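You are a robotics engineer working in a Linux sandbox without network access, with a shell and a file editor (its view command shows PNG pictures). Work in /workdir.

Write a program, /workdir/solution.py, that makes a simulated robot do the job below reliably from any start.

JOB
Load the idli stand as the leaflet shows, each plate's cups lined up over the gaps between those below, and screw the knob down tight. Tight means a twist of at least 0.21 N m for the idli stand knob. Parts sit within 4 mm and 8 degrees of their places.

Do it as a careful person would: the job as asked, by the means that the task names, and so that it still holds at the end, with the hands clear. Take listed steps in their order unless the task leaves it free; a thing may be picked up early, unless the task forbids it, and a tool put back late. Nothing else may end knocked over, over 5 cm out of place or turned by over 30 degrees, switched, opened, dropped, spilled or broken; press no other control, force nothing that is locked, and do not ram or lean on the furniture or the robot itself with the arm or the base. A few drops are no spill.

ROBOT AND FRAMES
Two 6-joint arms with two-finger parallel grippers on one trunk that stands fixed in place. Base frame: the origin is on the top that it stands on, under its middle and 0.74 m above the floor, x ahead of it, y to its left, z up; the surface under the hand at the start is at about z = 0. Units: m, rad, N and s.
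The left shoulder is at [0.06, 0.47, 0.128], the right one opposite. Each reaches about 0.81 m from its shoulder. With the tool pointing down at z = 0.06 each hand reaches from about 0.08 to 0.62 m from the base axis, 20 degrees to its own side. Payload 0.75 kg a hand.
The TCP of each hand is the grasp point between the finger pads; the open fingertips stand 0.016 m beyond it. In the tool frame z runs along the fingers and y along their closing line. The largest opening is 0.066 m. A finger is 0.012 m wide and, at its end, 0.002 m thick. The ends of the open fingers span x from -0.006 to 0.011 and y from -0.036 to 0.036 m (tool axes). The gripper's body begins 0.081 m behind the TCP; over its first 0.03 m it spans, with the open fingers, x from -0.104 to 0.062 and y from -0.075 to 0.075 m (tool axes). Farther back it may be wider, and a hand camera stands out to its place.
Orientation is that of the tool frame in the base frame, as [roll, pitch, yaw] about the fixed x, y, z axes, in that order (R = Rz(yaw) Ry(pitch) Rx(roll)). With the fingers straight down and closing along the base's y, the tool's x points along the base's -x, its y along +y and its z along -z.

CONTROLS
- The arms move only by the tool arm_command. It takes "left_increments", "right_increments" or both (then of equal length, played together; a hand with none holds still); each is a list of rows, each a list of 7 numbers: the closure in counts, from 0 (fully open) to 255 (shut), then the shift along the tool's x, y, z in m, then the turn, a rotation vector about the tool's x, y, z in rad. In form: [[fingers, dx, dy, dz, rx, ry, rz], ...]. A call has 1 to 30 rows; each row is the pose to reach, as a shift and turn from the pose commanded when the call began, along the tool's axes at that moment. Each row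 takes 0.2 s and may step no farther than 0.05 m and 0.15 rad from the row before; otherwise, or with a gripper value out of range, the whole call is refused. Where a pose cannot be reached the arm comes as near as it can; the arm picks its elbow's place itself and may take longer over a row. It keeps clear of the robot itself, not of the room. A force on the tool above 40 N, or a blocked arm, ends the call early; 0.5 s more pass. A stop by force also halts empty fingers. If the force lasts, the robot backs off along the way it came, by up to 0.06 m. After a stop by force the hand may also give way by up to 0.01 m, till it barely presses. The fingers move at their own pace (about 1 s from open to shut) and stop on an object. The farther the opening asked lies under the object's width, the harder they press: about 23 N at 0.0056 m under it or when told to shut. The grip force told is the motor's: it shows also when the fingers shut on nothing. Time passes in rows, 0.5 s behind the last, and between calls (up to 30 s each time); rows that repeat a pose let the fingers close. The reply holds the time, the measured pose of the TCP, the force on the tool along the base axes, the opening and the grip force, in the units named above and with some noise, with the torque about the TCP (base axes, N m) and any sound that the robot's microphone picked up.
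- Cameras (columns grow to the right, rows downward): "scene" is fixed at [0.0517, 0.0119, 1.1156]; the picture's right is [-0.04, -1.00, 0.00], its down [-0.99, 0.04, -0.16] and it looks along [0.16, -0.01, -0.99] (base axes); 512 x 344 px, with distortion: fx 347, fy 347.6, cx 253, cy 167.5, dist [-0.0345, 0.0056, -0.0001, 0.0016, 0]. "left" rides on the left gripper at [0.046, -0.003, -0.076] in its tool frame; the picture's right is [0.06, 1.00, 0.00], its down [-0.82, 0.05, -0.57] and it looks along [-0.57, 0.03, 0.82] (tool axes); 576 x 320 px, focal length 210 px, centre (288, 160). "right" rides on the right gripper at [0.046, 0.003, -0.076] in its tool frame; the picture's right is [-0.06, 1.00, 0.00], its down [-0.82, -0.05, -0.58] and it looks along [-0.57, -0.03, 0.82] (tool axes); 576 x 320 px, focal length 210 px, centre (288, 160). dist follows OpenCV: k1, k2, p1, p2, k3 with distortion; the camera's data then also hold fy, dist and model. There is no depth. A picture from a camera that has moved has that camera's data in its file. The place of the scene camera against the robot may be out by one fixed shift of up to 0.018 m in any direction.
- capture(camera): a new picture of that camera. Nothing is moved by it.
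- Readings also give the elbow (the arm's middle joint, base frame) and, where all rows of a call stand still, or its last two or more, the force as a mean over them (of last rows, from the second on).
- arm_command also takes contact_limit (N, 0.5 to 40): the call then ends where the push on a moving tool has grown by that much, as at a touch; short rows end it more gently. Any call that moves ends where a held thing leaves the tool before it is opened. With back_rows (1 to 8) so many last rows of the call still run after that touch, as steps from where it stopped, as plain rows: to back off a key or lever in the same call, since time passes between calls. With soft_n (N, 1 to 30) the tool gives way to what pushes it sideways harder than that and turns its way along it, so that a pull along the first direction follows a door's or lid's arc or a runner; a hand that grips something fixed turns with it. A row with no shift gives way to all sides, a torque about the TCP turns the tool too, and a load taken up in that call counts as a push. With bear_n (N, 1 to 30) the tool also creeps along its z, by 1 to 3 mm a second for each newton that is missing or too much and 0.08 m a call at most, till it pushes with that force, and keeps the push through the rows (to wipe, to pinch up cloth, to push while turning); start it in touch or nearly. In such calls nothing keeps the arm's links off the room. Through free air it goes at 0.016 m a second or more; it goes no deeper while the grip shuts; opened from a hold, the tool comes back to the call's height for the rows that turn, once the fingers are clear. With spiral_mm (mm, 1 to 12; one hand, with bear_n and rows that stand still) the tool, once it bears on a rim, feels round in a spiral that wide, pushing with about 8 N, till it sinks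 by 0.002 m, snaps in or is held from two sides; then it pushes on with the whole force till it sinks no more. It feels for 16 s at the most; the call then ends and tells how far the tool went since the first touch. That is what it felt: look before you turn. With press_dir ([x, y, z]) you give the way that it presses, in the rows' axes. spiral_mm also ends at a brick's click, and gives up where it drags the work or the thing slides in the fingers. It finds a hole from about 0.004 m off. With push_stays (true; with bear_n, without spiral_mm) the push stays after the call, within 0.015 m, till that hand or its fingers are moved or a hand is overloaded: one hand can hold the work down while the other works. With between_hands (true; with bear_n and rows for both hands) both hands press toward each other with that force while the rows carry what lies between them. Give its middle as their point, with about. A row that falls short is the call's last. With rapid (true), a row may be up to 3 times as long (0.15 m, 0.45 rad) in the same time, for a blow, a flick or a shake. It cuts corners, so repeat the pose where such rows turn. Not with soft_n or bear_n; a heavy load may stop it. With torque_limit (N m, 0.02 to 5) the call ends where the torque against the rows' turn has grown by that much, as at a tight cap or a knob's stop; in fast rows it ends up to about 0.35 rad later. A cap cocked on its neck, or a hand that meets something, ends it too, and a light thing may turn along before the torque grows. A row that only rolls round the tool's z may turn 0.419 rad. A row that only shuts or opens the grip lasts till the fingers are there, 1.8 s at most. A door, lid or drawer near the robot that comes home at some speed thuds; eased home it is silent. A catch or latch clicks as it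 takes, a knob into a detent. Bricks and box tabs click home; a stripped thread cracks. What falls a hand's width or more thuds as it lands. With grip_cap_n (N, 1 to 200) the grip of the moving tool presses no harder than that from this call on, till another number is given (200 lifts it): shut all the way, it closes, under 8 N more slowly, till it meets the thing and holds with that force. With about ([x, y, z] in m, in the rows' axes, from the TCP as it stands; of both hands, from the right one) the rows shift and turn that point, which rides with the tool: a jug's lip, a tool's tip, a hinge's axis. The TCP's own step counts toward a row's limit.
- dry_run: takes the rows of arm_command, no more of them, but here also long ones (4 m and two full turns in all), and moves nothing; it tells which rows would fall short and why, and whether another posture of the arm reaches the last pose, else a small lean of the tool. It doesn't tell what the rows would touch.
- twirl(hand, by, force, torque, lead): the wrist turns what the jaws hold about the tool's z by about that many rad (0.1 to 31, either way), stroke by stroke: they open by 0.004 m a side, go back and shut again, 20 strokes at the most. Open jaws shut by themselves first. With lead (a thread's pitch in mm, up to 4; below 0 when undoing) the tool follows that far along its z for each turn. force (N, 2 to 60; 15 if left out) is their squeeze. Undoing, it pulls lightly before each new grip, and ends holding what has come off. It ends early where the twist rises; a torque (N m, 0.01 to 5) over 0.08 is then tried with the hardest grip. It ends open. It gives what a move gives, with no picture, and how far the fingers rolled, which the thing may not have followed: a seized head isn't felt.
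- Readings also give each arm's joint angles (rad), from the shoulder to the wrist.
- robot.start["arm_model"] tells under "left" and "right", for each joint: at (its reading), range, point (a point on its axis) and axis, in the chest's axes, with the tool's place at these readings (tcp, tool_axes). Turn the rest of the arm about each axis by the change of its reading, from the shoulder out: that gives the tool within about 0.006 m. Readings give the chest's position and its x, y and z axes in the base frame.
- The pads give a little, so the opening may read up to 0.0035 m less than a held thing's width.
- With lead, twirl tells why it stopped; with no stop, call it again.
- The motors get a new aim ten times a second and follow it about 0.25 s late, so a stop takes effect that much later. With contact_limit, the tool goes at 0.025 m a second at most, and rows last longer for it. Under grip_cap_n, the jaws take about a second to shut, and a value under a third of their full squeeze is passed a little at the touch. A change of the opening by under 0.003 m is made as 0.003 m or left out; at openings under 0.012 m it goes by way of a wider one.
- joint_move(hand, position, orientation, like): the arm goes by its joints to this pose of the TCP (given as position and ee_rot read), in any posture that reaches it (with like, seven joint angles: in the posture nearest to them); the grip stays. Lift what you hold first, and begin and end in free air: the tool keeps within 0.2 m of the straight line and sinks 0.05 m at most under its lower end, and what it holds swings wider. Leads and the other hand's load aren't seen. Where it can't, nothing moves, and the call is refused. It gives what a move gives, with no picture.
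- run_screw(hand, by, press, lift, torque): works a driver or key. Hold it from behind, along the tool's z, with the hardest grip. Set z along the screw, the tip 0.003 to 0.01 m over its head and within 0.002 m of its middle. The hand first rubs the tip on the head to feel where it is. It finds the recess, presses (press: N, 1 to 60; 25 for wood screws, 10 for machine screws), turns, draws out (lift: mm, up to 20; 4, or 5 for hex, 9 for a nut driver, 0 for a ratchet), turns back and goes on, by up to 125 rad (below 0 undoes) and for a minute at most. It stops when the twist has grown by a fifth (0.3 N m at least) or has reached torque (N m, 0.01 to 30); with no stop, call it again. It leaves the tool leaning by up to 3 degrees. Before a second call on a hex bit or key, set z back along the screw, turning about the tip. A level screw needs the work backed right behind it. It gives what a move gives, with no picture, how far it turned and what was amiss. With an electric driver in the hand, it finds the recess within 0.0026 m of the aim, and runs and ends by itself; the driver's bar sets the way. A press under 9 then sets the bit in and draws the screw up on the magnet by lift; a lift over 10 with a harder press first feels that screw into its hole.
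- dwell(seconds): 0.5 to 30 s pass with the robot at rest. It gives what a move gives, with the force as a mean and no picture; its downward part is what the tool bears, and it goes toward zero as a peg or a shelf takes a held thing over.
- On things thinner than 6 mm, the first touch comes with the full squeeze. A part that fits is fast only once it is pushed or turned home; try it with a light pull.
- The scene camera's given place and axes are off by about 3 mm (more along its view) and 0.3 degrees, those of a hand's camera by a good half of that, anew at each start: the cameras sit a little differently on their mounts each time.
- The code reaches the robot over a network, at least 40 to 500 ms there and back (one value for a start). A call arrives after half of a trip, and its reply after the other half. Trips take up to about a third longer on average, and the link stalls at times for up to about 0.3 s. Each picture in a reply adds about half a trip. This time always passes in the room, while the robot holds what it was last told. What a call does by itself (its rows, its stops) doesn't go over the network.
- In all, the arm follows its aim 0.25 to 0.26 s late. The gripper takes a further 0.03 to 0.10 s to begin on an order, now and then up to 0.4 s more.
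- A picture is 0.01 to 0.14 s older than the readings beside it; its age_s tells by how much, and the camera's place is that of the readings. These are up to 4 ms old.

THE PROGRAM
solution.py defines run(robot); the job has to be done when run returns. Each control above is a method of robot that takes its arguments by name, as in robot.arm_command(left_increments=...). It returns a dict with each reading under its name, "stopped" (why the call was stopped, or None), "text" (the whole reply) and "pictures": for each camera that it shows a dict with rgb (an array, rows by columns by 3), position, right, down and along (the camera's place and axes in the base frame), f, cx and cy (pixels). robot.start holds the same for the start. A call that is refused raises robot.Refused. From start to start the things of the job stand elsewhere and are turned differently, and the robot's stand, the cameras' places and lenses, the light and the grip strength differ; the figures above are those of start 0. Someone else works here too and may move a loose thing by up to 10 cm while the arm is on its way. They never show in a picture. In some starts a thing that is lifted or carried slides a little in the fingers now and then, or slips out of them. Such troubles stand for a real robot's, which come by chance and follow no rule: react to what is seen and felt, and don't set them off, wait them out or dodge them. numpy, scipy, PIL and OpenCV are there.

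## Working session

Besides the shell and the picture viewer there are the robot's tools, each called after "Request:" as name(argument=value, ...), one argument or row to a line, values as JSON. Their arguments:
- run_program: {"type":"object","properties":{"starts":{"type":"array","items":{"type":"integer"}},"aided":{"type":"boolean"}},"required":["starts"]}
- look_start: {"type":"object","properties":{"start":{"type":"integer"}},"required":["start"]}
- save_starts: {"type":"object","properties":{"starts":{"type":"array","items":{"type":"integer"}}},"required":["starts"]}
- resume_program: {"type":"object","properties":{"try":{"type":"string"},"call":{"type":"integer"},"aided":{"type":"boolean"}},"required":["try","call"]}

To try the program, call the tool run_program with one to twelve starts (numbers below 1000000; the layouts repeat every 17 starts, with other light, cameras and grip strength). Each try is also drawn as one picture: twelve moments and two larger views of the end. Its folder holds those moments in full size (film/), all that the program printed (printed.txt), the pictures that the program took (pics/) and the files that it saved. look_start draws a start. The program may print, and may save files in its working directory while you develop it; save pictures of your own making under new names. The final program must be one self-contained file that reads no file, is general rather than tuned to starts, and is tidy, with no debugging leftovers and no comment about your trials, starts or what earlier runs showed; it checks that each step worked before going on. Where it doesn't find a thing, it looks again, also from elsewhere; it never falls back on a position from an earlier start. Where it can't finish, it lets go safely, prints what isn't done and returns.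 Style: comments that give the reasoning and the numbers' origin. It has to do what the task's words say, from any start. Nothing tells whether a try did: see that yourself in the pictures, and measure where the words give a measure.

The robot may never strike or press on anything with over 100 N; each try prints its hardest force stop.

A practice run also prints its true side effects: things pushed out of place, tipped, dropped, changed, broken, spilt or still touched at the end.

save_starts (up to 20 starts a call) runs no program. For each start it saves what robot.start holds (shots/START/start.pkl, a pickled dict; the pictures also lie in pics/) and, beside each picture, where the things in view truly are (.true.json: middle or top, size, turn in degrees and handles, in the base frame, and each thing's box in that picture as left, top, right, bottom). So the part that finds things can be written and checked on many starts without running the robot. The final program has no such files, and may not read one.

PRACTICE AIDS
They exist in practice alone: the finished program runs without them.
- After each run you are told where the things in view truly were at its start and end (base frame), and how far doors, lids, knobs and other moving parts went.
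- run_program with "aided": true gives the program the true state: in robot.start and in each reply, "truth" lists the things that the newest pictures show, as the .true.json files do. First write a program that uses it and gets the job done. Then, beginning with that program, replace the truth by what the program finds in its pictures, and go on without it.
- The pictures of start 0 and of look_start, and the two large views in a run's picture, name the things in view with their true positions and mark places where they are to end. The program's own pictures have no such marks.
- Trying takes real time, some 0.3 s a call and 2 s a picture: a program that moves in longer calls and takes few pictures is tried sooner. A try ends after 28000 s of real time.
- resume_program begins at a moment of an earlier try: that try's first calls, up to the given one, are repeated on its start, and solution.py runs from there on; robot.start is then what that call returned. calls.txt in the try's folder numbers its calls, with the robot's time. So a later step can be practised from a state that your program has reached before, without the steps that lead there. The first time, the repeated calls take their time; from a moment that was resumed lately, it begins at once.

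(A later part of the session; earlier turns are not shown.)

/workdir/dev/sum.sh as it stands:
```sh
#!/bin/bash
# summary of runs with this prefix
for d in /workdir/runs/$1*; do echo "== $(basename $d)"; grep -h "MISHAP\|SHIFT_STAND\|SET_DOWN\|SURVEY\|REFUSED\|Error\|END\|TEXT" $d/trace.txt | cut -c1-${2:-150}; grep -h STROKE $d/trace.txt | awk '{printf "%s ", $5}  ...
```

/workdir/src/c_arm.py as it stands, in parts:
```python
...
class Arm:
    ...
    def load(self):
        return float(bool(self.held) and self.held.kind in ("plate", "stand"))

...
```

Request:
run_program(
  starts=[3,4,6,8,10,11,13,14,15,17,18,19],
  aided=true,
)

```text
start 3: the program ran to its end; ended at 1214 s after 923 calls; force stops 0; side effects: none; picture: runs/023_start3/film.png
truly, at the start (base frame, m): idli stand middle [0.26, -0.068, 0.081], turned -90.0 degrees; plate spacer middle [0.049, -0.078, 0.009], turned 60.0 degrees; filled idli plate middle [0.353, 0.103, 0.014], turned -93.0 degrees; plate spacer middle [0.081, -0.009, 0.009], turned 179.0 degrees; filled idli plate middle [0.349, -0.269, 0.014], turned -97.0 degrees; plate spacer middle [0.133, -0.021, 0.009], turned 76.0 degrees; filled idli plate middle [0.3, 0.324, 0.014], turned -58.0 degrees; plate spacer middle [0.093, -0.222, 0.009], turned 91.0 degrees; filled idli plate middle [0.271, -0.512, 0.014], turned -11.0 degrees; locking collar middle [0.108, -0.125, 0.005], turned 11.0 degrees; idli stand knob middle [0.214, -0.224, 0.013], turned -79.0 degrees; idli stand leaflet middle [0.568, -0.072, 0.133], turned -90.0 degrees
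truly, at the end (base frame, m): idli stand middle [0.254, -0.069, 0.081], turned -87.0 degrees; filled idli plate middle [0.253, -0.069, 0.03], turned -177.0 degrees; filled idli plate middle [0.255, -0.068, 0.062], turned -42.0 degrees; filled idli plate middle [0.253, -0.069, 0.094], turned -177.0 degrees; filled idli plate middle [0.253, -0.069, 0.126], turned 138.0 degrees; locking collar middle [0.253, -0.069, 0.144], turned 28.0 degrees; idli stand knob middle [0.254, -0.069, 0.162], turned 38.0 degrees
calls 923 t 1214.2 level 10 tight True

start 4: the program ran to its end; ended at 1408 s after 839 calls; force stops 0; side effects: none; picture: runs/023_start4/film.png
truly, at the start (base frame, m): idli stand middle [0.337, 0.048, 0.081], turned -83.0 degrees; plate spacer middle [0.279, 0.143, 0.009], turned -172.0 degrees; filled idli plate middle [0.409, 0.222, 0.014], turned -85.0 degrees; plate spacer middle [0.167, 0.067, 0.009], turned -154.0 degrees; filled idli plate middle [0.393, -0.159, 0.014], turned -96.0 degrees; plate spacer middle [0.209, -0.07, 0.009], turned -58.0 degrees; filled idli plate middle [0.334, 0.437, 0.014], turned 91.0 degrees; plate spacer middle [0.116, 0.014, 0.009], turned -19.0 degrees; filled idli plate middle [0.31, -0.397, 0.014], turned 100.0 degrees; locking collar middle [0.12, 0.109, 0.005], turned -17.0 degrees; idli stand knob middle [0.175, -0.011, 0.013], turned -71.0 degrees; idli stand leaflet middle [0.616, 0.034, 0.133], turned -91.0 degrees
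truly, at the end (base frame, m): idli stand middle [0.346, 0.045, 0.081], turned -87.0 degrees; filled idli plate middle [0.346, 0.045, 0.03], turned -6.0 degrees; filled idli plate middle [0.346, 0.045, 0.062], turned -141.0 degrees; filled idli plate middle [0.347, 0.045, 0.094], turned 84.0 degrees; filled idli plate middle [0.347, 0.045, 0.126], turned -141.0 degrees; locking collar middle [0.346, 0.045, 0.144], turned 42.0 degrees; idli stand knob middle [0.346, 0.045, 0.162], turned -2.0 degrees
Trying again: the right arm stopped: stopped in row 7 (right hand): the held thing left the tool; the commanded pose is now the measured one.
Trying again: the plate is not where it was seen.
calls 839 t 1408.2 level 10 tight True

start 6: the program ran to its end; ended at 1286 s after 835 calls; force stops 0; side effects: none; picture: runs/023_start6/film.png
truly, at the start (base frame, m): idli stand middle [0.307, -0.005, 0.081], turned 171.0 degrees; plate spacer middle [0.466, 0.03, 0.009], turned -60.0 degrees; filled idli plate middle [0.411, 0.192, 0.014], turned -83.0 degrees; plate spacer middle [0.184, -0.21, 0.009], turned -168.0 degrees; filled idli plate middle [0.384, -0.192, 0.014], turned -105.0 degrees; plate spacer middle [0.171, 0.01, 0.009], turned -74.0 degrees; filled idli plate middle [0.332, 0.413, 0.014], turned 10.0 degrees; plate spacer middle [0.162, -0.254, 0.009], turned 143.0 degrees; filled idli plate middle [0.27, -0.437, 0.014], turned 116.0 degrees; locking collar middle [0.191, -0.094, 0.005], turned 34.0 degrees; idli stand knob middle [0.142, -0.04, 0.013], turned 97.0 degrees; idli stand leaflet middle [0.616, -0.022, 0.133], turned -90.0 degrees
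truly, at the end (base frame, m): idli stand middle [0.288, -0.025, 0.081], turned 155.0 degrees; filled idli plate middle [0.288, -0.024, 0.062], turned -58.0 degrees; filled idli plate middle [0.288, -0.025, 0.03], turned -102.0 degrees; filled idli plate middle [0.289, -0.025, 0.126], turned -57.0 degrees; filled idli plate middle [0.289, -0.025, 0.094], turned 78.0 degrees; locking collar middle [0.288, -0.026, 0.144], turned 50.0 degrees; idli stand knob middle [0.288, -0.025, 0.162], turned 28.0 degrees
Trying again: the plate did not go down the rod.
Trying again: the plate is not where it was seen.
calls 835 t 1286.0 level 10 tight True

start 8: the program ran to its end; ended at 1244 s after 821 calls; force stops 0; side effects: none; picture: runs/023_start8/film.png
truly, at the start (base frame, m): idli stand middle [0.335, -0.05, 0.081], turned -91.0 degrees; plate spacer middle [0.197, -0.165, 0.009], turned -97.0 degrees; filled idli plate middle [0.39, 0.15, 0.014], turned -80.0 degrees; filled idli plate middle [0.396, -0.237, 0.014], turned -98.0 degrees; plate spacer middle [0.246, -0.143, 0.009], turned -159.0 degrees; filled idli plate middle [0.189, 0.305, 0.014], turned -87.0 degrees; plate spacer middle [0.212, -0.264, 0.009], turned -17.0 degrees; filled idli plate middle [0.267, -0.425, 0.014], turned -87.0 degrees; locking collar middle [0.11, -0.048, 0.005], turned -137.0 degrees; idli stand knob middle [0.22, -0.022, 0.013], turned -28.0 degrees; idli stand leaflet middle [0.609, -0.06, 0.133], turned -90.0 degrees
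truly, at the end (base frame, m): idli stand middle [0.339, -0.045, 0.081], turned -90.0 degrees; filled idli plate middle [0.339, -0.044, 0.062], turned -135.0 degrees; filled idli plate middle [0.338, -0.045, 0.03], turned -179.0 degrees; filled idli plate middle [0.339, -0.044, 0.094], turned -180.0 degrees; filled idli plate middle [0.338, -0.044, 0.126], turned -135.0 degrees; locking collar middle [0.339, -0.045, 0.144], turned 163.0 degrees; idli stand knob middle [0.339, -0.045, 0.162], turned -98.0 degrees
Trying again: the right arm stopped: stopped in row 6 (right hand): the held thing left the tool; the commanded pose is now the measured one.
calls 821 t 1243.5 level 10 tight True

start 10: the program ran to its end; ended at 1301 s after 858 calls; force stops 0; side effects: none; picture: runs/023_start10/film.png
truly, at the start (base frame, m): idli stand middle [0.357, -0.01, 0.081], turned -83.0 degrees; plate spacer middle [0.202, 0.066, 0.009], turned 177.0 degrees; filled idli plate middle [0.4, 0.175, 0.014], turned -82.0 degrees; plate spacer middle [0.252, -0.213, 0.009], turned 160.0 degrees; filled idli plate middle [0.39, -0.191, 0.014], turned -102.0 degrees; plate spacer middle [0.15, -0.095, 0.009], turned -172.0 degrees; filled idli plate middle [0.249, 0.295, 0.014], turned -90.0 degrees; plate spacer middle [0.154, -0.235, 0.009], turned -132.0 degrees; filled idli plate middle [0.327, -0.371, 0.014], turned -121.0 degrees; locking collar middle [0.196, 0.136, 0.005], turned 35.0 degrees; idli stand knob middle [0.237, -0.13, 0.013], turned -71.0 degrees; idli stand leaflet middle [0.615, -0.035, 0.133], turned -90.0 degrees
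truly, at the end (base frame, m): idli stand middle [0.337, -0.036, 0.081], turned -87.0 degrees; filled idli plate middle [0.338, -0.036, 0.062], turned -51.0 degrees; filled idli plate middle [0.337, -0.036, 0.03], turned 175.0 degrees; filled idli plate middle [0.337, -0.036, 0.126], turned -51.0 degrees; filled idli plate middle [0.336, -0.036, 0.094], turned 174.0 degrees; locking collar middle [0.337, -0.036, 0.144], turned -1.0 degrees; idli stand knob middle [0.337, -0.036, 0.162], turned 161.0 degrees
calls 858 t 1301.1 level 10 tight True

start 11: the program ran to its end; ended at 1498 s after 822 calls; force stops 0; side effects: none; picture: runs/023_start11/film.png
truly, at the start (base frame, m): idli stand middle [0.313, -0.067, 0.081], turned -88.0 degrees; plate spacer middle [0.113, -0.152, 0.009], turned -160.0 degrees; filled idli plate middle [0.384, 0.113, 0.014], turned -90.0 degrees; plate spacer middle [0.153, 0.001, 0.009], turned 37.0 degrees; filled idli plate middle [0.359, -0.247, 0.014], turned -97.0 degrees; plate spacer middle [0.258, 0.068, 0.009], turned -159.0 degrees; filled idli plate middle [0.381, 0.348, 0.014], turned -135.0 degrees; plate spacer middle [0.101, -0.34, 0.009], turned -166.0 degrees; filled idli plate middle [0.273, -0.395, 0.014], turned -87.0 degrees; locking collar middle [0.189, 0.071, 0.005], turned -158.0 degrees; idli stand knob middle [0.135, -0.055, 0.013], turned -76.0 degrees; idli stand leaflet middle [0.614, -0.048, 0.133], turned -91.0 degrees
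truly, at the end (base frame, m): idli stand middle [0.314, -0.067, 0.081], turned -88.0 degrees; filled idli plate middle [0.314, -0.067, 0.031], turned -179.0 degrees; filled idli plate middle [0.314, -0.066, 0.063], turned -44.0 degrees; filled idli plate middle [0.381, 0.348, 0.014], turned -135.0 degrees; plate spacer middle [0.101, -0.34, 0.009], turned -166.0 degrees; filled idli plate middle [0.313, -0.067, 0.095], turned -89.0 degrees; locking collar middle [0.189, 0.071, 0.005], turned -158.0 degrees; idli stand knob middle [0.135, -0.055, 0.013], turned -76.0 degrees
Trying again: the plate is not where it was seen.
Trying again: the spacer did not reach its seat.
Trying again: the fingers did not get round the spacer.
Trying again: the right arm stopped: it fell short.
Trying again: the fingers did not get round the spacer.
Trying again: the right arm stopped: it fell short.
Trying again: the fingers did not get round the spacer.
Trying again: the right arm stopped: it fell short.
calls 822 t 1498.2 level 6 tight False

start 13: the program ran to its end; ended at 1193 s after 808 calls; force stops 0; side effects: none; picture: runs/023_start13/film.png
truly, at the start (base frame, m): idli stand middle [0.31, -0.01, 0.081], turned -90.0 degrees; plate spacer middle [0.417, -0.017, 0.009], turned -180.0 degrees; filled idli plate middle [0.378, 0.181, 0.014], turned 0.0 degrees; plate spacer middle [0.09, 0.087, 0.009], turned 164.0 degrees; filled idli plate middle [0.377, -0.173, 0.014], turned -91.0 degrees; plate spacer middle [0.043, 0.207, 0.009], turned 7.0 degrees; filled idli plate middle [0.256, 0.423, 0.014], turned 20.0 degrees; plate spacer middle [0.227, 0.153, 0.009], turned 88.0 degrees; filled idli plate middle [0.38, -0.39, 0.014],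 turned -62.0 degrees; locking collar middle [0.226, -0.139, 0.005], turned 101.0 degrees; idli stand knob middle [0.137, -0.019, 0.013], turned -114.0 degrees; idli stand leaflet middle [0.612, 0.013, 0.133], turned -89.0 degrees
truly, at the end (base frame, m): idli stand middle [0.294, -0.039, 0.081], turned -93.0 degrees; filled idli plate middle [0.293, -0.04, 0.062], turned 41.0 degrees; filled idli plate middle [0.293, -0.039, 0.03], turned 176.0 degrees; filled idli plate middle [0.294, -0.039, 0.126], turned 42.0 degrees; filled idli plate middle [0.294, -0.038, 0.094], turned -93.0 degrees; locking collar middle [0.294, -0.04, 0.144], turned 101.0 degrees; idli stand knob middle [0.294, -0.039, 0.162], turned 74.0 degrees
Trying again: the spacer is not where it was seen.
Trying again: the collar did not go down the rod.
calls 808 t 1193.2 level 10 tight True

start 14: the program ran to its end; ended at 1416 s after 868 calls; force stops 0; side effects: none; picture: runs/023_start14/film.png
truly, at the start (base frame, m): idli stand middle [0.346, 0.046, 0.081], turned -84.0 degrees; plate spacer middle [0.202, 0.057, 0.009], turned -74.0 degrees; filled idli plate middle [0.369, 0.217, 0.014], turned -94.0 degrees; plate spacer middle [0.137, 0.095, 0.009], turned 14.0 degrees; filled idli plate middle [0.376, -0.137, 0.014], turned -85.0 degrees; plate spacer middle [0.104, -0.063, 0.009], turned 106.0 degrees; filled idli plate middle [0.271, 0.438, 0.014], turned -129.0 degrees; plate spacer middle [0.186, -0.098, 0.009], turned 28.0 degrees; filled idli plate middle [0.145, -0.273, 0.014], turned 35.0 degrees; locking collar middle [0.242, 0.257, 0.005], turned 125.0 degrees; idli stand knob middle [0.145, 0.022, 0.013], turned -110.0 degrees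; idli stand leaflet middle [0.615, 0.022, 0.133], turned -90.0 degrees
truly, at the end (base frame, m): idli stand middle [0.348, 0.054, 0.081], turned -96.0 degrees; filled idli plate middle [0.348, 0.055, 0.03], turned -12.0 degrees; filled idli plate middle [0.349, 0.054, 0.062], turned -146.0 degrees; filled idli plate middle [0.349, 0.054, 0.126], turned 123.0 degrees; filled idli plate middle [0.349, 0.054, 0.094], turned 78.0 degrees; locking collar middle [0.348, 0.055, 0.144], turned 67.0 degrees; idli stand knob middle [0.348, 0.054, 0.162], turned -125.0 degrees
Trying again: the plate is not where it was seen.
calls 868 t 1416.2 level 10 tight True

start 15: the program ran to its end; ended at 1432 s after 916 calls; force stops 0; side effects: none; picture: runs/023_start15/film.png
truly, at the start (base frame, m): idli stand middle [0.312, -0.001, 0.081], turned -95.0 degrees; plate spacer middle [0.21, -0.113, 0.009], turned -107.0 degrees; filled idli plate middle [0.405, 0.192, 0.014], turned -88.0 degrees; plate spacer middle [0.075, -0.107, 0.009], turned -106.0 degrees; filled idli plate middle [0.398, -0.222, 0.014], turned -92.0 degrees; plate spacer middle [0.274, 0.097, 0.009], turned -67.0 degrees; filled idli plate middle [0.23, 0.3, 0.014], turned -38.0 degrees; plate spacer middle [0.227, -0.297, 0.009], turned 179.0 degrees; filled idli plate middle [0.257, -0.45, 0.014], turned 104.0 degrees; locking collar middle [0.463, 0.055, 0.005], turned 8.0 degrees; idli stand knob middle [0.206, 0.036, 0.013], turned -111.0 degrees; idli stand leaflet middle [0.612, 0.009, 0.133], turned -90.0 degrees
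truly, at the end (base frame, m): idli stand middle [0.301, -0.026, 0.081], turned -112.0 degrees; filled idli plate middle [0.3, -0.025, 0.062], turned -59.0 degrees; filled idli plate middle [0.302, -0.025, 0.03], turned 166.0 degrees; filled idli plate middle [0.3, -0.025, 0.094], turned -15.0 degrees; filled idli plate middle [0.301, -0.025, 0.126], turned 30.0 degrees; locking collar middle [0.301, -0.025, 0.144], turned 13.0 degrees; idli stand knob middle [0.301, -0.026, 0.162], turned 162.0 degrees
Trying again: the collar did not reach its seat.
Trying again: the plate is not where it was seen.
calls 916 t 1431.6 level 10 tight True

start 17: the program ran to its end; ended at 1094 s after 780 calls; force stops 0; side effects: none; picture: runs/023_start17/film.png
truly, at the start (base frame, m): idli stand middle [0.309, 0.042, 0.081], turned -92.0 degrees; plate spacer middle [0.467, 0.034, 0.009], turned 110.0 degrees; filled idli plate middle [0.359, 0.229, 0.014], turned -92.0 degrees; plate spacer middle [0.161, 0.188, 0.009], turned 74.0 degrees; filled idli plate middle [0.379, -0.136, 0.014], turned -8.0 degrees; plate spacer middle [0.237, 0.14, 0.009], turned 112.0 degrees; filled idli plate middle [0.363, 0.477, 0.014], turned -77.0 degrees; plate spacer middle [0.22, -0.12, 0.009], turned -22.0 degrees; filled idli plate middle [0.149, -0.296, 0.014], turned 160.0 degrees; locking collar middle [0.41, 0.097, 0.005], turned 117.0 degrees; idli stand knob middle [0.142, 0.049, 0.013], turned -66.0 degrees; idli stand leaflet middle [0.61, 0.047, 0.133], turned -91.0 degrees
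truly, at the end (base frame, m): idli stand middle [0.305, 0.055, 0.081], turned -90.0 degrees; filled idli plate middle [0.305, 0.055, 0.062], turned -134.0 degrees; filled idli plate middle [0.305, 0.055, 0.03], turned 92.0 degrees; filled idli plate middle [0.305, 0.055, 0.126], turned -134.0 degrees; filled idli plate middle [0.305, 0.055, 0.094], turned 91.0 degrees; locking collar middle [0.305, 0.055, 0.144], turned 54.0 degrees; idli stand knob middle [0.305, 0.055, 0.162], turned 74.0 degrees
Trying again: the plate is not where it was seen.
calls 780 t 1094.3 level 10 tight True

start 18: the program ran to its end; ended at 1260 s after 839 calls; force stops 0; side effects: none; picture: runs/023_start18/film.png
truly, at the start (base frame, m): idli stand middle [0.3, -0.008, 0.081], turned 86.0 degrees; plate spacer middle [0.083, 0.046, 0.009], turned 63.0 degrees; filled idli plate middle [0.4, 0.175, 0.014], turned -82.0 degrees; plate spacer middle [0.42, 0.051, 0.009], turned -44.0 degrees; filled idli plate middle [0.391, -0.19, 0.014], turned -95.0 degrees; plate spacer middle [0.184, 0.069, 0.009], turned 136.0 degrees; filled idli plate middle [0.329, 0.359, 0.014], turned -64.0 degrees; plate spacer middle [0.249, -0.183, 0.009], turned -116.0 degrees; filled idli plate middle [0.322, -0.392, 0.014], turned -92.0 degrees; locking collar middle [0.251, 0.168, 0.005], turned 126.0 degrees; idli stand knob middle [0.197, -0.009, 0.013], turned -118.0 degrees; idli stand leaflet middle [0.615, 0.086, 0.133], turned -91.0 degrees
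truly, at the end (base frame, m): idli stand middle [0.299, -0.019, 0.081], turned 86.0 degrees; filled idli plate middle [0.299, -0.019, 0.062], turned -46.0 degrees; filled idli plate middle [0.3, -0.02, 0.03], turned 180.0 degrees; filled idli plate middle [0.299, -0.019, 0.126], turned -48.0 degrees; filled idli plate middle [0.3, -0.019, 0.094], turned -92.0 degrees; locking collar middle [0.299, -0.019, 0.144], turned 156.0 degrees; idli stand knob middle [0.299, -0.019, 0.162], turned -118.0 degrees
Trying again: the plate is not where it was seen.
calls 839 t 1259.7 level 10 tight True

start 19: the program ran to its end; ended at 1225 s after 838 calls; force stops 0; side effects: none; picture: runs/023_start19/film.png
truly, at the start (base frame, m): idli stand middle [0.31, -0.01, 0.081], turned -90.0 degrees; plate spacer middle [0.199, 0.023, 0.009], turned 95.0 degrees; filled idli plate middle [0.381, 0.185, 0.014], turned -105.0 degrees; plate spacer middle [0.265, -0.096, 0.009], turned 121.0 degrees; filled idli plate middle [0.37, -0.219, 0.014], turned -99.0 degrees; plate spacer middle [0.113, 0.024, 0.009], turned 18.0 degrees; filled idli plate middle [0.267, 0.433, 0.014], turned 161.0 degrees; plate spacer middle [0.208, -0.189, 0.009], turned 169.0 degrees; filled idli plate middle [0.292, -0.442, 0.014], turned 8.0 degrees; locking collar middle [0.221, 0.086, 0.005], turned 85.0 degrees; idli stand knob middle [0.174, -0.052, 0.013], turned -86.0 degrees; idli stand leaflet middle [0.609, -0.01, 0.133], turned -90.0 degrees
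truly, at the end (base frame, m): idli stand middle [0.308, 0.031, 0.081], turned -93.0 degrees; filled idli plate middle [0.308, 0.031, 0.03], turned -2.0 degrees; filled idli plate middle [0.308, 0.032, 0.062], turned -138.0 degrees; filled idli plate middle [0.308, 0.031, 0.094], turned 177.0 degrees; filled idli plate middle [0.308, 0.032, 0.126], turned 132.0 degrees; locking collar middle [0.308, 0.032, 0.144], turned 29.0 degrees; idli stand knob middle [0.308, 0.031, 0.162], turned -108.0 degrees
Trying again: the collar is not where it was seen.
Trying again: the collar did not reach its seat.
calls 838 t 1224.9 level 10 tight True
```

```bash
cd /workdir; dev/sum.sh 023 130
```

```text
== 023_start10
[2 2] SURVEY 0
[29 64] SHIFT_STAND 0 [337.07 -37.22   0.  ]
[66 133] SET_DOWN 0 [ 210. -180.    0.]
[483 736] SURVEY 7
[524 817] SET_DOWN 7 [ 210. -180.    0.]
[858 1301] END real 1076 cpu 50
0.044 0.045 0.057 0.041 0.061 0.046 0.047 0.050 0.269 [855 1292] STROKE twist 0.269 knob [339.44 -35.72 148.84] yaw 38.5
== 023_start11
[2 2] SURVEY 0
[115 226] MISHAP the plate is not where it was seen
[118 232] SURVEY 1
[273 510] MISHAP the spacer did not reach its seat
[276 516] SURVEY 3
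[581 973] MISHAP the fingers did not get round the spacer
[584 978] SURVEY 6
[605 1020] MISHAP the right arm stopped: it fell short
[607 1023] SURVEY 6
[689 1209] MISHAP the fingers did not get round the spacer
[692 1215] SURVEY 6
[713 1257] MISHAP the right arm stopped: it fell short
[715 1259] SURVEY 6
[797 1445] MISHAP the fingers did not get round the spacer
[800 1451] SURVEY 6
[821 1493] MISHAP the right arm stopped: it fell short
[822 1498] END real 877 cpu 79

== 023_start13
[2 2] SURVEY 0
[29 61] SHIFT_STAND 0 [300.72 -28.02   0.  ]
[262 384] MISHAP the spacer is not where it was seen
[265 390] SURVEY 4
[520 790] MISHAP the collar did not go down the rod
[523 795] SURVEY 9
[808 1193] END real 976 cpu 46
0.069 0.055 0.077 0.052 0.050 0.063 0.065 0.061 0.052 0.275 [805 1184] STROKE twist 0.275 knob [295.79 -39.85 148.11] yaw 41.8
== 023_start14
[2 2] SURVEY 0
[285 507] MISHAP the plate is not where it was seen
[288 514] SURVEY 5
[868 1416] END real 1146 cpu 46
0.046 0.065 0.065 0.049 0.059 0.066 0.051 0.054 0.124 0.274 [864 1404] STROKE twist 0.274 knob [346.08  54.47 148.54] yaw -56.6
== 023_start15
[2 2] SURVEY 0
[29 65] SHIFT_STAND 0 [299.11 -26.11   0.  ]
[69 140] SET_DOWN 0 [120.  30.   0.]
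[579 924] MISHAP the collar did not reach its seat
[582 929] SURVEY 9
[863 1332] MISHAP the plate is not where it was seen
[866 1338] SURVEY 10
[916 1432] END real 1158 cpu 48
0.110 0.051 0.068 0.043 0.057 0.072 0.048 0.057 0.361 [913 1422] STROKE twist 0.361 knob [294.49 -19.36 148.4 ] yaw -58.4
== 023_start17
[2 2] SURVEY 0
[44 89] SET_DOWN 0 [210. 210.   0.]
[619 872] MISHAP the plate is not where it was seen
[622 876] SURVEY 10
[780 1094] END real 933 cpu 38
0.044 0.065 0.054 0.046 0.080 0.055 0.060 0.054 0.301 [777 1085] STROKE twist 0.301 knob [305.73  54.02 149.82] yaw -44.6
== 023_start18
[2 2] SURVEY 0
[29 64] SHIFT_STAND 0 [305.51 -30.62   0.  ]
[64 120] SET_DOWN 0 [120. -90.   0.]
[357 561] MISHAP the plate is not where it was seen
[360 566] SURVEY 5
[839 1260] END real 993 cpu 45
0.019 0.047 0.072 0.058 0.057 0.063 0.035 0.051 0.286 [836 1250] STROKE twist 0.286 knob [300.67 -18.15 148.38] yaw 42.6
== 023_start19
[2 2] SURVEY 0
[29 61] SHIFT_STAND 0 [308.46  23.81   0.  ]
[60 112] MISHAP the collar is not where it was seen
[63 118] SURVEY 0
[105 204] SET_DOWN 0 [120.  90.   0.]
[566 850] MISHAP the collar did not reach its seat
[569 856] SURVEY 9
[838 1225] END real 959 cpu 47
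0.082 0.059 0.055 0.058 0.063 0.049 0.047 0.070 0.266 [835 1215] STROKE twist 0.266 knob [307.24  30.41 149.5 ] yaw 131.6
== 023_start3
[2 2] SURVEY 0
[923 1214] END real 1039 cpu 50
0.079 0.074 0.078 0.060 0.088 0.056 0.095 0.053 0.285 [920 1206] STROKE twist 0.285 knob [253.08 -70.43 147.9 ] yaw -132.7
== 023_start4
[2 2] SURVEY 0
[198 352] TEXT arm_command ['stopped in row 7 (right hand): the held thing left the tool; the commanded pose is now the measured o
[199 353] MISHAP the right arm stopped: stopped in row 7 (right hand): the held thing left the tool; the commanded pose is now the
[202 358] SURVEY 3
[776 1289] MISHAP the plate is not where it was seen
[779 1296] SURVEY 10
[839 1408] END real 1133 cpu 45
0.063 0.050 0.078 0.085 0.054 0.063 0.060 0.065 0.297 [836 1398] STROKE twist 0.297 knob [355.61  46.17 148.03] yaw 129.5
== 023_start6
[2 2] SURVEY 0
[29 64] SHIFT_STAND 0 [287.26 -20.04   0.  ]
[64 121] SET_DOWN 0 [ 90. -90.   0.]
[399 627] MISHAP the plate did not go down the rod
[402 632] SURVEY 6
[779 1188] MISHAP the plate is not where it was seen
[782 1194] SURVEY 10
[835 1286] END real 1045 cpu 48
0.056 0.055 0.067 0.055 0.037 0.043 0.084 0.070 0.460 [832 1277] STROKE twist 0.460 knob [289.47 -22.26 148.41] yaw -56.9
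== 023_start8
[2 2] SURVEY 0
[44 97] SET_DOWN 0 [150.   0.   0.]
[177 300] TEXT arm_command ['stopped in row 6 (right hand): the held thing left the tool; the commanded pose is now the measured o
[178 301] MISHAP the right arm stopped: stopped in row 6 (right hand): the held thing left the tool; the commanded pose is now the
[181 306] SURVEY 2
[821 1244] END real 1039 cpu 50
0.061 0.044 0.060 0.063 0.064 0.064 0.079 0.054 0.293 [818 1234] STROKE twist 0.293 knob [340.92 -41.29 148.49] yaw -45.2
```

```bash
cd /workdir && cat > dev/ctx.sh <<'E'
#!/bin/bash
# ctx.sh RUN call before after width
awk -v c=$2 -v b=${3:-8} -v a=${4:-0} '{n=substr($1,2)+0} n>=c-b && n<=c+a' /workdir/runs/$1/trace.txt | grep -v "STATE\|TRUTH\|RECOVER" | cut -c1-${5:-200}
E
chmod +x dev/ctx.sh; dev/ctx.sh 023_start4 198 4 4; echo; dev/ctx.sh 023_start8 177 4 4; python - <<'E'
import pickle
for run,ns,k in (('023_start4',(197,198,199,201),'filled idli plate'),('023_start8',(176,177,178,180),'plate spacer')):
    R=pickle.load(open(f'runs/{run}/rec.pkl','rb'))
    for n in ns:
        name,kw,o=R[n]
        print(n,name,o.get('right_position'),[ (t['centre'],t['yaw'],t['tilt']) for t in o.get('truth',[]) if t['name']==k], [l for l in o['text'].split('\n') if 'sound' in l])
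E
```

```text
[194 345]  fingers r 0.000 w 19.1 f 33.5
[195 347]   step r z 45.6 miss [-1.19 -1.81 -5.42] [-0.81  0.39  0.16] F [  2.5   2.1 -11.7] w 19.1 <plate [0.392, -0.161] z0.005 y-96.0 t1>
[196 348]  move r [ 405.26 -160.06   65.63] miss [-1.   -2.05 -8.27] q [ 0.52  0.59  1.52  0.62  1.05 -1.78] <plate [0.393, -0.161] z0.022 y-96.0 t1>
[197 348]  look r dtool [-0.02 -0.03  0.05] seen st92 pl*81 missed 
[197 348]  grip plate d [ 1.06 -0.11  0.44] [-0.22  0.05  0.07] support 0.76 n 150 in tool [15.04 -0.12 29.81] axis [-0.53  0.   -0.85] w 19.1 tilt 0.9 <plate [0.393, -0.161] z0.022 y-96.0 t1>
[198 352] TEXT arm_command ['stopped in row 7 (right hand): the held thing left the tool; the commanded pose is now the measured one']
[199 353] MISHAP the right arm stopped: stopped in row 7 (right hand): the held thing left the tool; the commanded pose is now the measured one
[200 355]  fingers l 0.066 w 65.7 f 0.1
[201 356]  fingers r 0.014 w 14.1 f 0.2
[202 358]  move r [ 404.08 -163.33  225.  ] miss [ 0.04 -1.44 -4.48] q [ 0.52  0.44  1.18  0.5   1.48 -1.48] 
[202 358] SURVEY 3

[173 295]  fingers r 0.000 w 17.6 f 32.4
[174 296]   step r z 31.9 miss [-0.29 -1.52 -0.51] [-0.3  -0.14  0.01] F [ -1.5   0.  -10.1] w 17.6 <spacer [0.247, -0.145] z0.011 y-159.0 t0>
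[175 297]  move r [ 249.45 -142.33   51.91] miss [-0.29 -2.34  0.34] q [ 0.77  0.3   1.98  0.8   0.78 -1.7 ] <spacer [0.247, -0.145] z0.032 y-159.0 t0>
[176 297]  look r dtool [ 0.03 -0.    0.01] seen sp92 missed 
[176 297]  grip spacer d [-0.2  -0.13  0.06] [ 0.22 -0.12  0.  ] support 0.91 n 53 in tool [ 9.44  0.64 17.56] axis [-0.53  0.   -0.85] w 17.6 tilt 0.4 <spacer [0.247, -0.145] z0.032 y-159.0 t0>
[177 300] TEXT arm_command ['stopped in row 6 (right hand): the held thing left the tool; the commanded pose is now the measured one']
[178 301] MISHAP the right arm stopped: stopped in row 6 (right hand): the held thing left the tool; the commanded pose is now the measured one
[179 302]  fingers l 0.066 w 65.9 f 0.1
[180 304]  fingers r 0.014 w 14.0 f 0.1
[181 306]  move r [ 247.87 -147.25  225.  ] miss [ 1.69 -1.58  2.25] q [ 0.77  0.05  1.63  0.55  1.26 -1.27] 
[181 306] SURVEY 2
197 capture None [([0.339, 0.047, 0.031], -1.0, 0), ([0.393, -0.161, 0.037], -96.0, 1), ([0.334, 0.437, 0.014], 91.0, 0), ([0.31, -0.397, 0.014], 100.0, 0)] []
198 arm_command [0.3935, -0.1669, 0.1642] [([0.339, 0.047, 0.031], -1.0, 0), ([0.39, -0.165, 0.014], -97.0, 0), ([0.334, 0.437, 0.014], 91.0, 0), ([0.31, -0.397, 0.014], 100.0, 0)] []
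199 joint_move [0.3937, -0.1672, 0.1632] [([0.339, 0.047, 0.031], -1.0, 0), ([0.39, -0.165, 0.014], -97.0, 0), ([0.334, 0.437, 0.014], 91.0, 0), ([0.31, -0.397, 0.014], 100.0, 0)] []
201 arm_command [0.3931, -0.1677, 0.1621] [([0.339, 0.047, 0.031], -1.0, 0), ([0.39, -0.165, 0.014], -97.0, 0), ([0.334, 0.437, 0.014], 91.0, 0), ([0.31, -0.397, 0.014], 100.0, 0)] []
176 capture None [([0.197, -0.165, 0.009], -97.0, 0), ([0.336, -0.049, 0.021], -66.0, 0), ([0.247, -0.145, 0.041], -159.0, 0), ([0.212, -0.264, 0.009], -17.0, 0)] []
177 arm_command [0.2474, -0.1482, 0.1633] [([0.197, -0.165, 0.009], -97.0, 0), ([0.336, -0.049, 0.021], -66.0, 0), ([0.354, -0.279, 0.01], 161.0, 3), ([0.212, -0.264, 0.009], -17.0, 0)] []
178 joint_move [0.2474, -0.1483, 0.1629] [([0.197, -0.165, 0.009], -97.0, 0), ([0.336, -0.049, 0.021], -66.0, 0), ([0.354, -0.279, 0.009], 161.0, 0), ([0.212, -0.264, 0.009], -17.0, 0)] []
180 arm_command [0.2472, -0.1488, 0.1615] [([0.197, -0.165, 0.009], -97.0, 0), ([0.336, -0.049, 0.021], -66.0, 0), ([0.354, -0.279, 0.009], 161.0, 0), ([0.212, -0.264, 0.009], -17.0, 0)] []
```

```bash
cd /workdir && dev/ctx.sh 023_start11 115 4 0; echo; dev/ctx.sh 023_start11 273 9 0; echo;  dev/ctx.sh 023_start11 581 17 0; echo;  dev/ctx.sh 023_start11 605 3 0
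```

```text
[111 224]  look r dtool [ 0.01 -0.27 -0.51] seen co100 pl64 pl84 st88 missed 
[112 225]   step r z 56.0 miss [ 1.52 -0.87  1.03] [-0.19 -0.5  -0.11] F [2.2 0.  6.6] w 33.6 
[113 226]   step r z 46.0 miss [ 0.98 -0.69 -0.4 ] [-0.15 -0.1   0.03] F [1.9 0.4 4.9] w 33.6 
[114 226]  look r dtool [-0.07 -0.03 -0.08] seen st92 missed pl2
[115 226]  look r dtool [-0.05 -0.02 -0.04] seen st85 missed pl3
[115 226] MISHAP the plate is not where it was seen

[264 500]   step l z 124.9 miss [-0.28 -0.43  0.9 ] [ 0.07  0.04 -0.13] F [ 2.7 -6.3  6.7] w 16.8 <spacer [0.311, -0.064] z0.105 y88.0 t1>
[265 502]   step l z 110.9 miss [-0.7  -0.36  1.51] [-0.36 -0.31 -0.05] F [ 3.4 -6.2  6.4] w 16.8 <spacer [0.311, -0.063] z0.092 y88.0 t1>
[266 503]   step l z 110.9 miss [-0.05 -0.45  0.39] [-0.19  0.1  -0.08] F [-9.7 15.3 -2.7] w 16.8 <spacer [0.312, -0.064] z0.091 y88.0 t1>
[267 504]   step l z 96.9 miss [-0.79 -0.3   0.97] [-0.3  -0.1   0.02] F [-1.8  2.7  1.9] w 16.8 <spacer [0.311, -0.063] z0.078 y88.0 t1>
[268 505]   step l z 82.9 miss [-0.79 -0.06  1.22] [-0.07  0.12  0.18] F [ 2.5 -5.7  5.9] w 16.8 <spacer [0.311, -0.063] z0.064 y88.0 t1>
[269 506]   step l z 68.3 miss [-0.58  0.04 -0.2 ] [-0.17  0.08  0.2 ] F [ 2.2 -5.6  6.3] w 16.8 <spacer [0.311, -0.063] z0.048 y88.0 t1>
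[270 506]  look l dtool [ 0.01 -0.06  0.06] seen st75 pl*45 missed pl44
[270 506]  grip spacer d [1.36 4.07 3.78] [-3.91  2.39  0.  ] support 0.80 n 40 in tool [ 6.16  1.08 15.01] axis [-0.45 -0.   -0.89] w 16.8 tilt 4.7 <spacer [0.311, -0.063] z0.048 y88.0 t1>
[271 508]   step l z 62.7 miss [-0.7   0.62  2.26] [ 0.11 -0.02 -0.06] F [-10.9  20.7   3. ] w 16.8 <spacer [0.313, -0.066] z0.044 y88.0 t5>
[272 509]   step l z 62.7 miss [-0.1  -0.67  2.17] [-0.   -0.06 -0.18] F [-12.2  21.1   4.3] w 16.8 <spacer [0.314, -0.068] z0.044 y88.0 t4>
[273 510]   step l z 62.7 miss [-0.   -0.77  2.08] [-0.06 -0.07 -0.06] F [ 1.2 -4.8 12. ] w 16.8 <spacer [0.314, -0.068] z0.044 y88.0 t4>
[273 510] MISHAP the spacer did not reach its seat

[564 951]   step r z 42.0 miss [ 1.37 -4.33 18.34] [-1.28 -0.51 -0.34] F [ 0.  -0.2  4.6] w 32.5 
[565 952]   step r z 42.0 miss [ 2.45 -3.71 18.49] [-1.01 -0.87 -0.18] F [1.3 0.6 4.8] w 32.5 
[566 953]   step r z 42.0 miss [ 2.65 -3.2  18.38] [-1.09 -0.68  0.03] F [-0.7 -2.1  5.3] w 32.5 
[567 955]   step r z 42.0 miss [ 2.85 -3.52 18.68] [-1.06 -0.98 -0.26] F [1.1 0.6 5.8] w 32.5 
[568 956]   step r z 42.0 miss [ 2.31 -3.35 18.47] [-0.98 -0.98  0.11] F [1.2 2.9 3.8] w 32.5 
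[569 958]   step r z 42.0 miss [ 2.84 -3.51 18.69] [-1.12 -0.91 -0.21] F [-1.1 -2.5  5.2] w 32.5 
[570 959]   step r z 32.0 miss [ 2.17 -2.77 19.27] [-0.93 -0.52  0.06] F [-0.3  0.4  7.5] w 32.5 
[571 959]  look r dtool [ 0.    0.04 -0.03] seen sp92 missed 
[572 960]   step r z 26.0 miss [ 2.96 -3.07 19.26] [-0.61 -0.85 -0.16] F [1.1 2.1 7.5] w 32.5 
[573 962]   step r z 22.5 miss [ 2.69 -2.58 18.8 ] [-0.83 -0.73  0.31] F [0.  0.1 7.4] w 32.5 
[574 963]   step r z 20.0 miss [ 2.63 -2.66 19.52] [-0.68 -0.75  0.07] F [0.7 0.7 8. ] w 32.5 
[575 964]   step r z 20.0 miss [ 2.89 -3.16 19.63] [-1.   -0.66  0.29] F [-0.7 -0.8  6.4] w 32.5 
[576 966]   step r z 20.0 miss [ 2.23 -3.18 19.83] [-0.81 -0.87  0.19] F [-1.7 -1.4  6.8] w 32.5 
[577 967]   step r z 20.0 miss [ 2.73 -3.38 19.52] [-0.72 -0.79  0.19] F [-1.3  1.   7.4] w 32.5 
[578 968]   step r z 20.0 miss [ 3.22 -3.57 19.12] [-0.76 -0.84  0.07] F [-3.2  0.4  6.8] w 32.5 
[579 970]   step r z 20.0 miss [ 3.41 -3.88 19.21] [-0.82 -0.76  0.3 ] F [-1.   1.   5.2] w 32.5 
[580 971]   step r z 20.0 miss [ 3.52 -3.99 19.11] [-0.92 -0.74  0.46] F [-0.3  0.6  6.5] w 32.5 
[581 973]   step r z 20.0 miss [ 3.54 -3.81 19.39] [-0.65 -0.86  0.3 ] F [1.  1.6 8. ] w 32.5 
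[581 973] MISHAP the fingers did not get round the spacer

[602 1019]  move r [ 300. -420.  300.] miss [-0.95 -2.52 26.21] q [0.19 0.06 1.24 0.01 2.15 0.19] 
[603 1019]  look r dtool [-0.01  0.    0.02] seen pl*76 missed 
[605 1020] MISHAP the right arm stopped: it fell short
```

```bash
cd /workdir && dev/ctx.sh 023_start11 564 5 0 220; python - <<'E'
import pickle
R=pickle.load(open(f'runs/023_start11/rec.pkl','rb'))
for n in (561,562,564):
    print(n,R[n][0],len(R[n][1].get('right_increments',[]))); print(R[n][2]['text'])
E
grep -n "^56[0-4]\b" runs/023_start11/calls.txt | cut -c1-300
```

```text
[559 944]  move r [  96.22 -336.14  225.  ] miss [-0.28 -0.65  1.43] q [ 1.78 -0.29  1.95 -0.38  1.9   2.48] 
[560 946]  move r [  96.22 -336.14   65.04] miss [-0.27  5.53  2.5 ] q [ 1.78 -0.04  2.33 -0.38  1.3   2.69] 
[561 946]  look r dtool [0.05 0.03 0.01] seen sp88 missed 
[562 948]   step r z 42.0 miss [ 0.27  2.77 24.34] [ 1.06 -0.01 -0.06] F [-0.4 -0.6  4.5] w 32.5 
[563 949]   step r z 42.0 miss [ 1.19 -3.63 19.1 ] [-0.83 -0.38 -0.3 ] F [ 0.6 -0.2  7.4] w 32.5 
[564 951]   step r z 42.0 miss [ 1.37 -4.33 18.34] [-1.28 -0.51 -0.34] F [ 0.  -0.2  4.6] w 32.5 
561 capture 0
taken
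562 arm_command 4
time: 947.9
left_position: [0.2127, 0.3745, 0.2743]
left_ee_rot: [3.129, 0.087, 1.759]
left_contact_force: [-0.1, 1.1, 0.4]
left_ft_torque: [0.01, -0.02, -0.01]
left_width: 0.0657
left_finger_force: 0.1
left_joint angles: [0.492, -0.62, 0.0, 1.967, 0.061, 1.73, -0.878]
left_elbow: [-0.051, 0.5291, 0.4071]
right_position: [0.101, -0.3237, 0.0657]
right_ee_rot: [3.082, 0.551, 2.402]
right_contact_force: [-0.4, -0.6, 4.5]
right_ft_torque: [0.08, 0.02, -0.03]
right_width: 0.0325
right_finger_force: 0.1
right_joint angles: [1.78, -0.237, 0.0, 2.529, -0.374, 1.299, 2.688]
right_elbow: [0.063, -0.482, 0.4341]
right hand out of reach, approached as far as the arm can: row 1 (row 1: the arm would meet the robot's body; short by 0.011 m and 0.017 rad)
right joints allow a turn about the tool's z of: [0.349, -5.585]
chest position: [-0.0001, -0.0001, 0.1279]
chest axes: [[1.0, 0.0, 0.0], [0.0, 1.0, 0.0], [0.0, 0.0, 1.0]]
564 arm_command 4
time: 950.6
left_position: [0.2127, 0.3745, 0.2743]
left_ee_rot: [3.129, 0.087, 1.759]
left_contact_force: [1.4, -0.1, 0.3]
left_mean force: [0.05, -0.17, 0.08]
left_ft_torque: [-0.02, -0.03, -0.01]
left_width: 0.0657
left_finger_force: 0.1
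left_joint angles: [0.492, -0.62, 0.0, 1.967, 0.061, 1.73, -0.878]
left_elbow: [-0.051, 0.5291, 0.4071]
right_position: [0.1023, -0.3308, 0.0595]
right_ee_rot: [3.11, 0.585, 2.412]
right_contact_force: [0.0, -0.2, 4.6]
right_mean force: [-0.03, -2.65, 4.59]
right_ft_torque: [-0.37, -0.03, -0.15]
right_width: 0.0325
right_finger_force: 0.1
right_joint angles: [1.778, -0.208, 0.0, 2.545, -0.374, 1.297, 2.691]
right_elbow: [0.0607, -0.4739, 0.4341]
right joints allow a turn about the tool's z of: [0.349, -5.76]
chest position: [-0.0001, -0.0001, 0.1279]
chest axes: [[1.0, 0.0, 0.0], [0.0, 1.0, 0.0], [0.0, 0.0, 1.0]]
560:560 946.5 s arm_command
561:561 946.5 s capture
562:562 947.9 s arm_command
563:563 949.2 s arm_command
564:564 950.6 s arm_command
```

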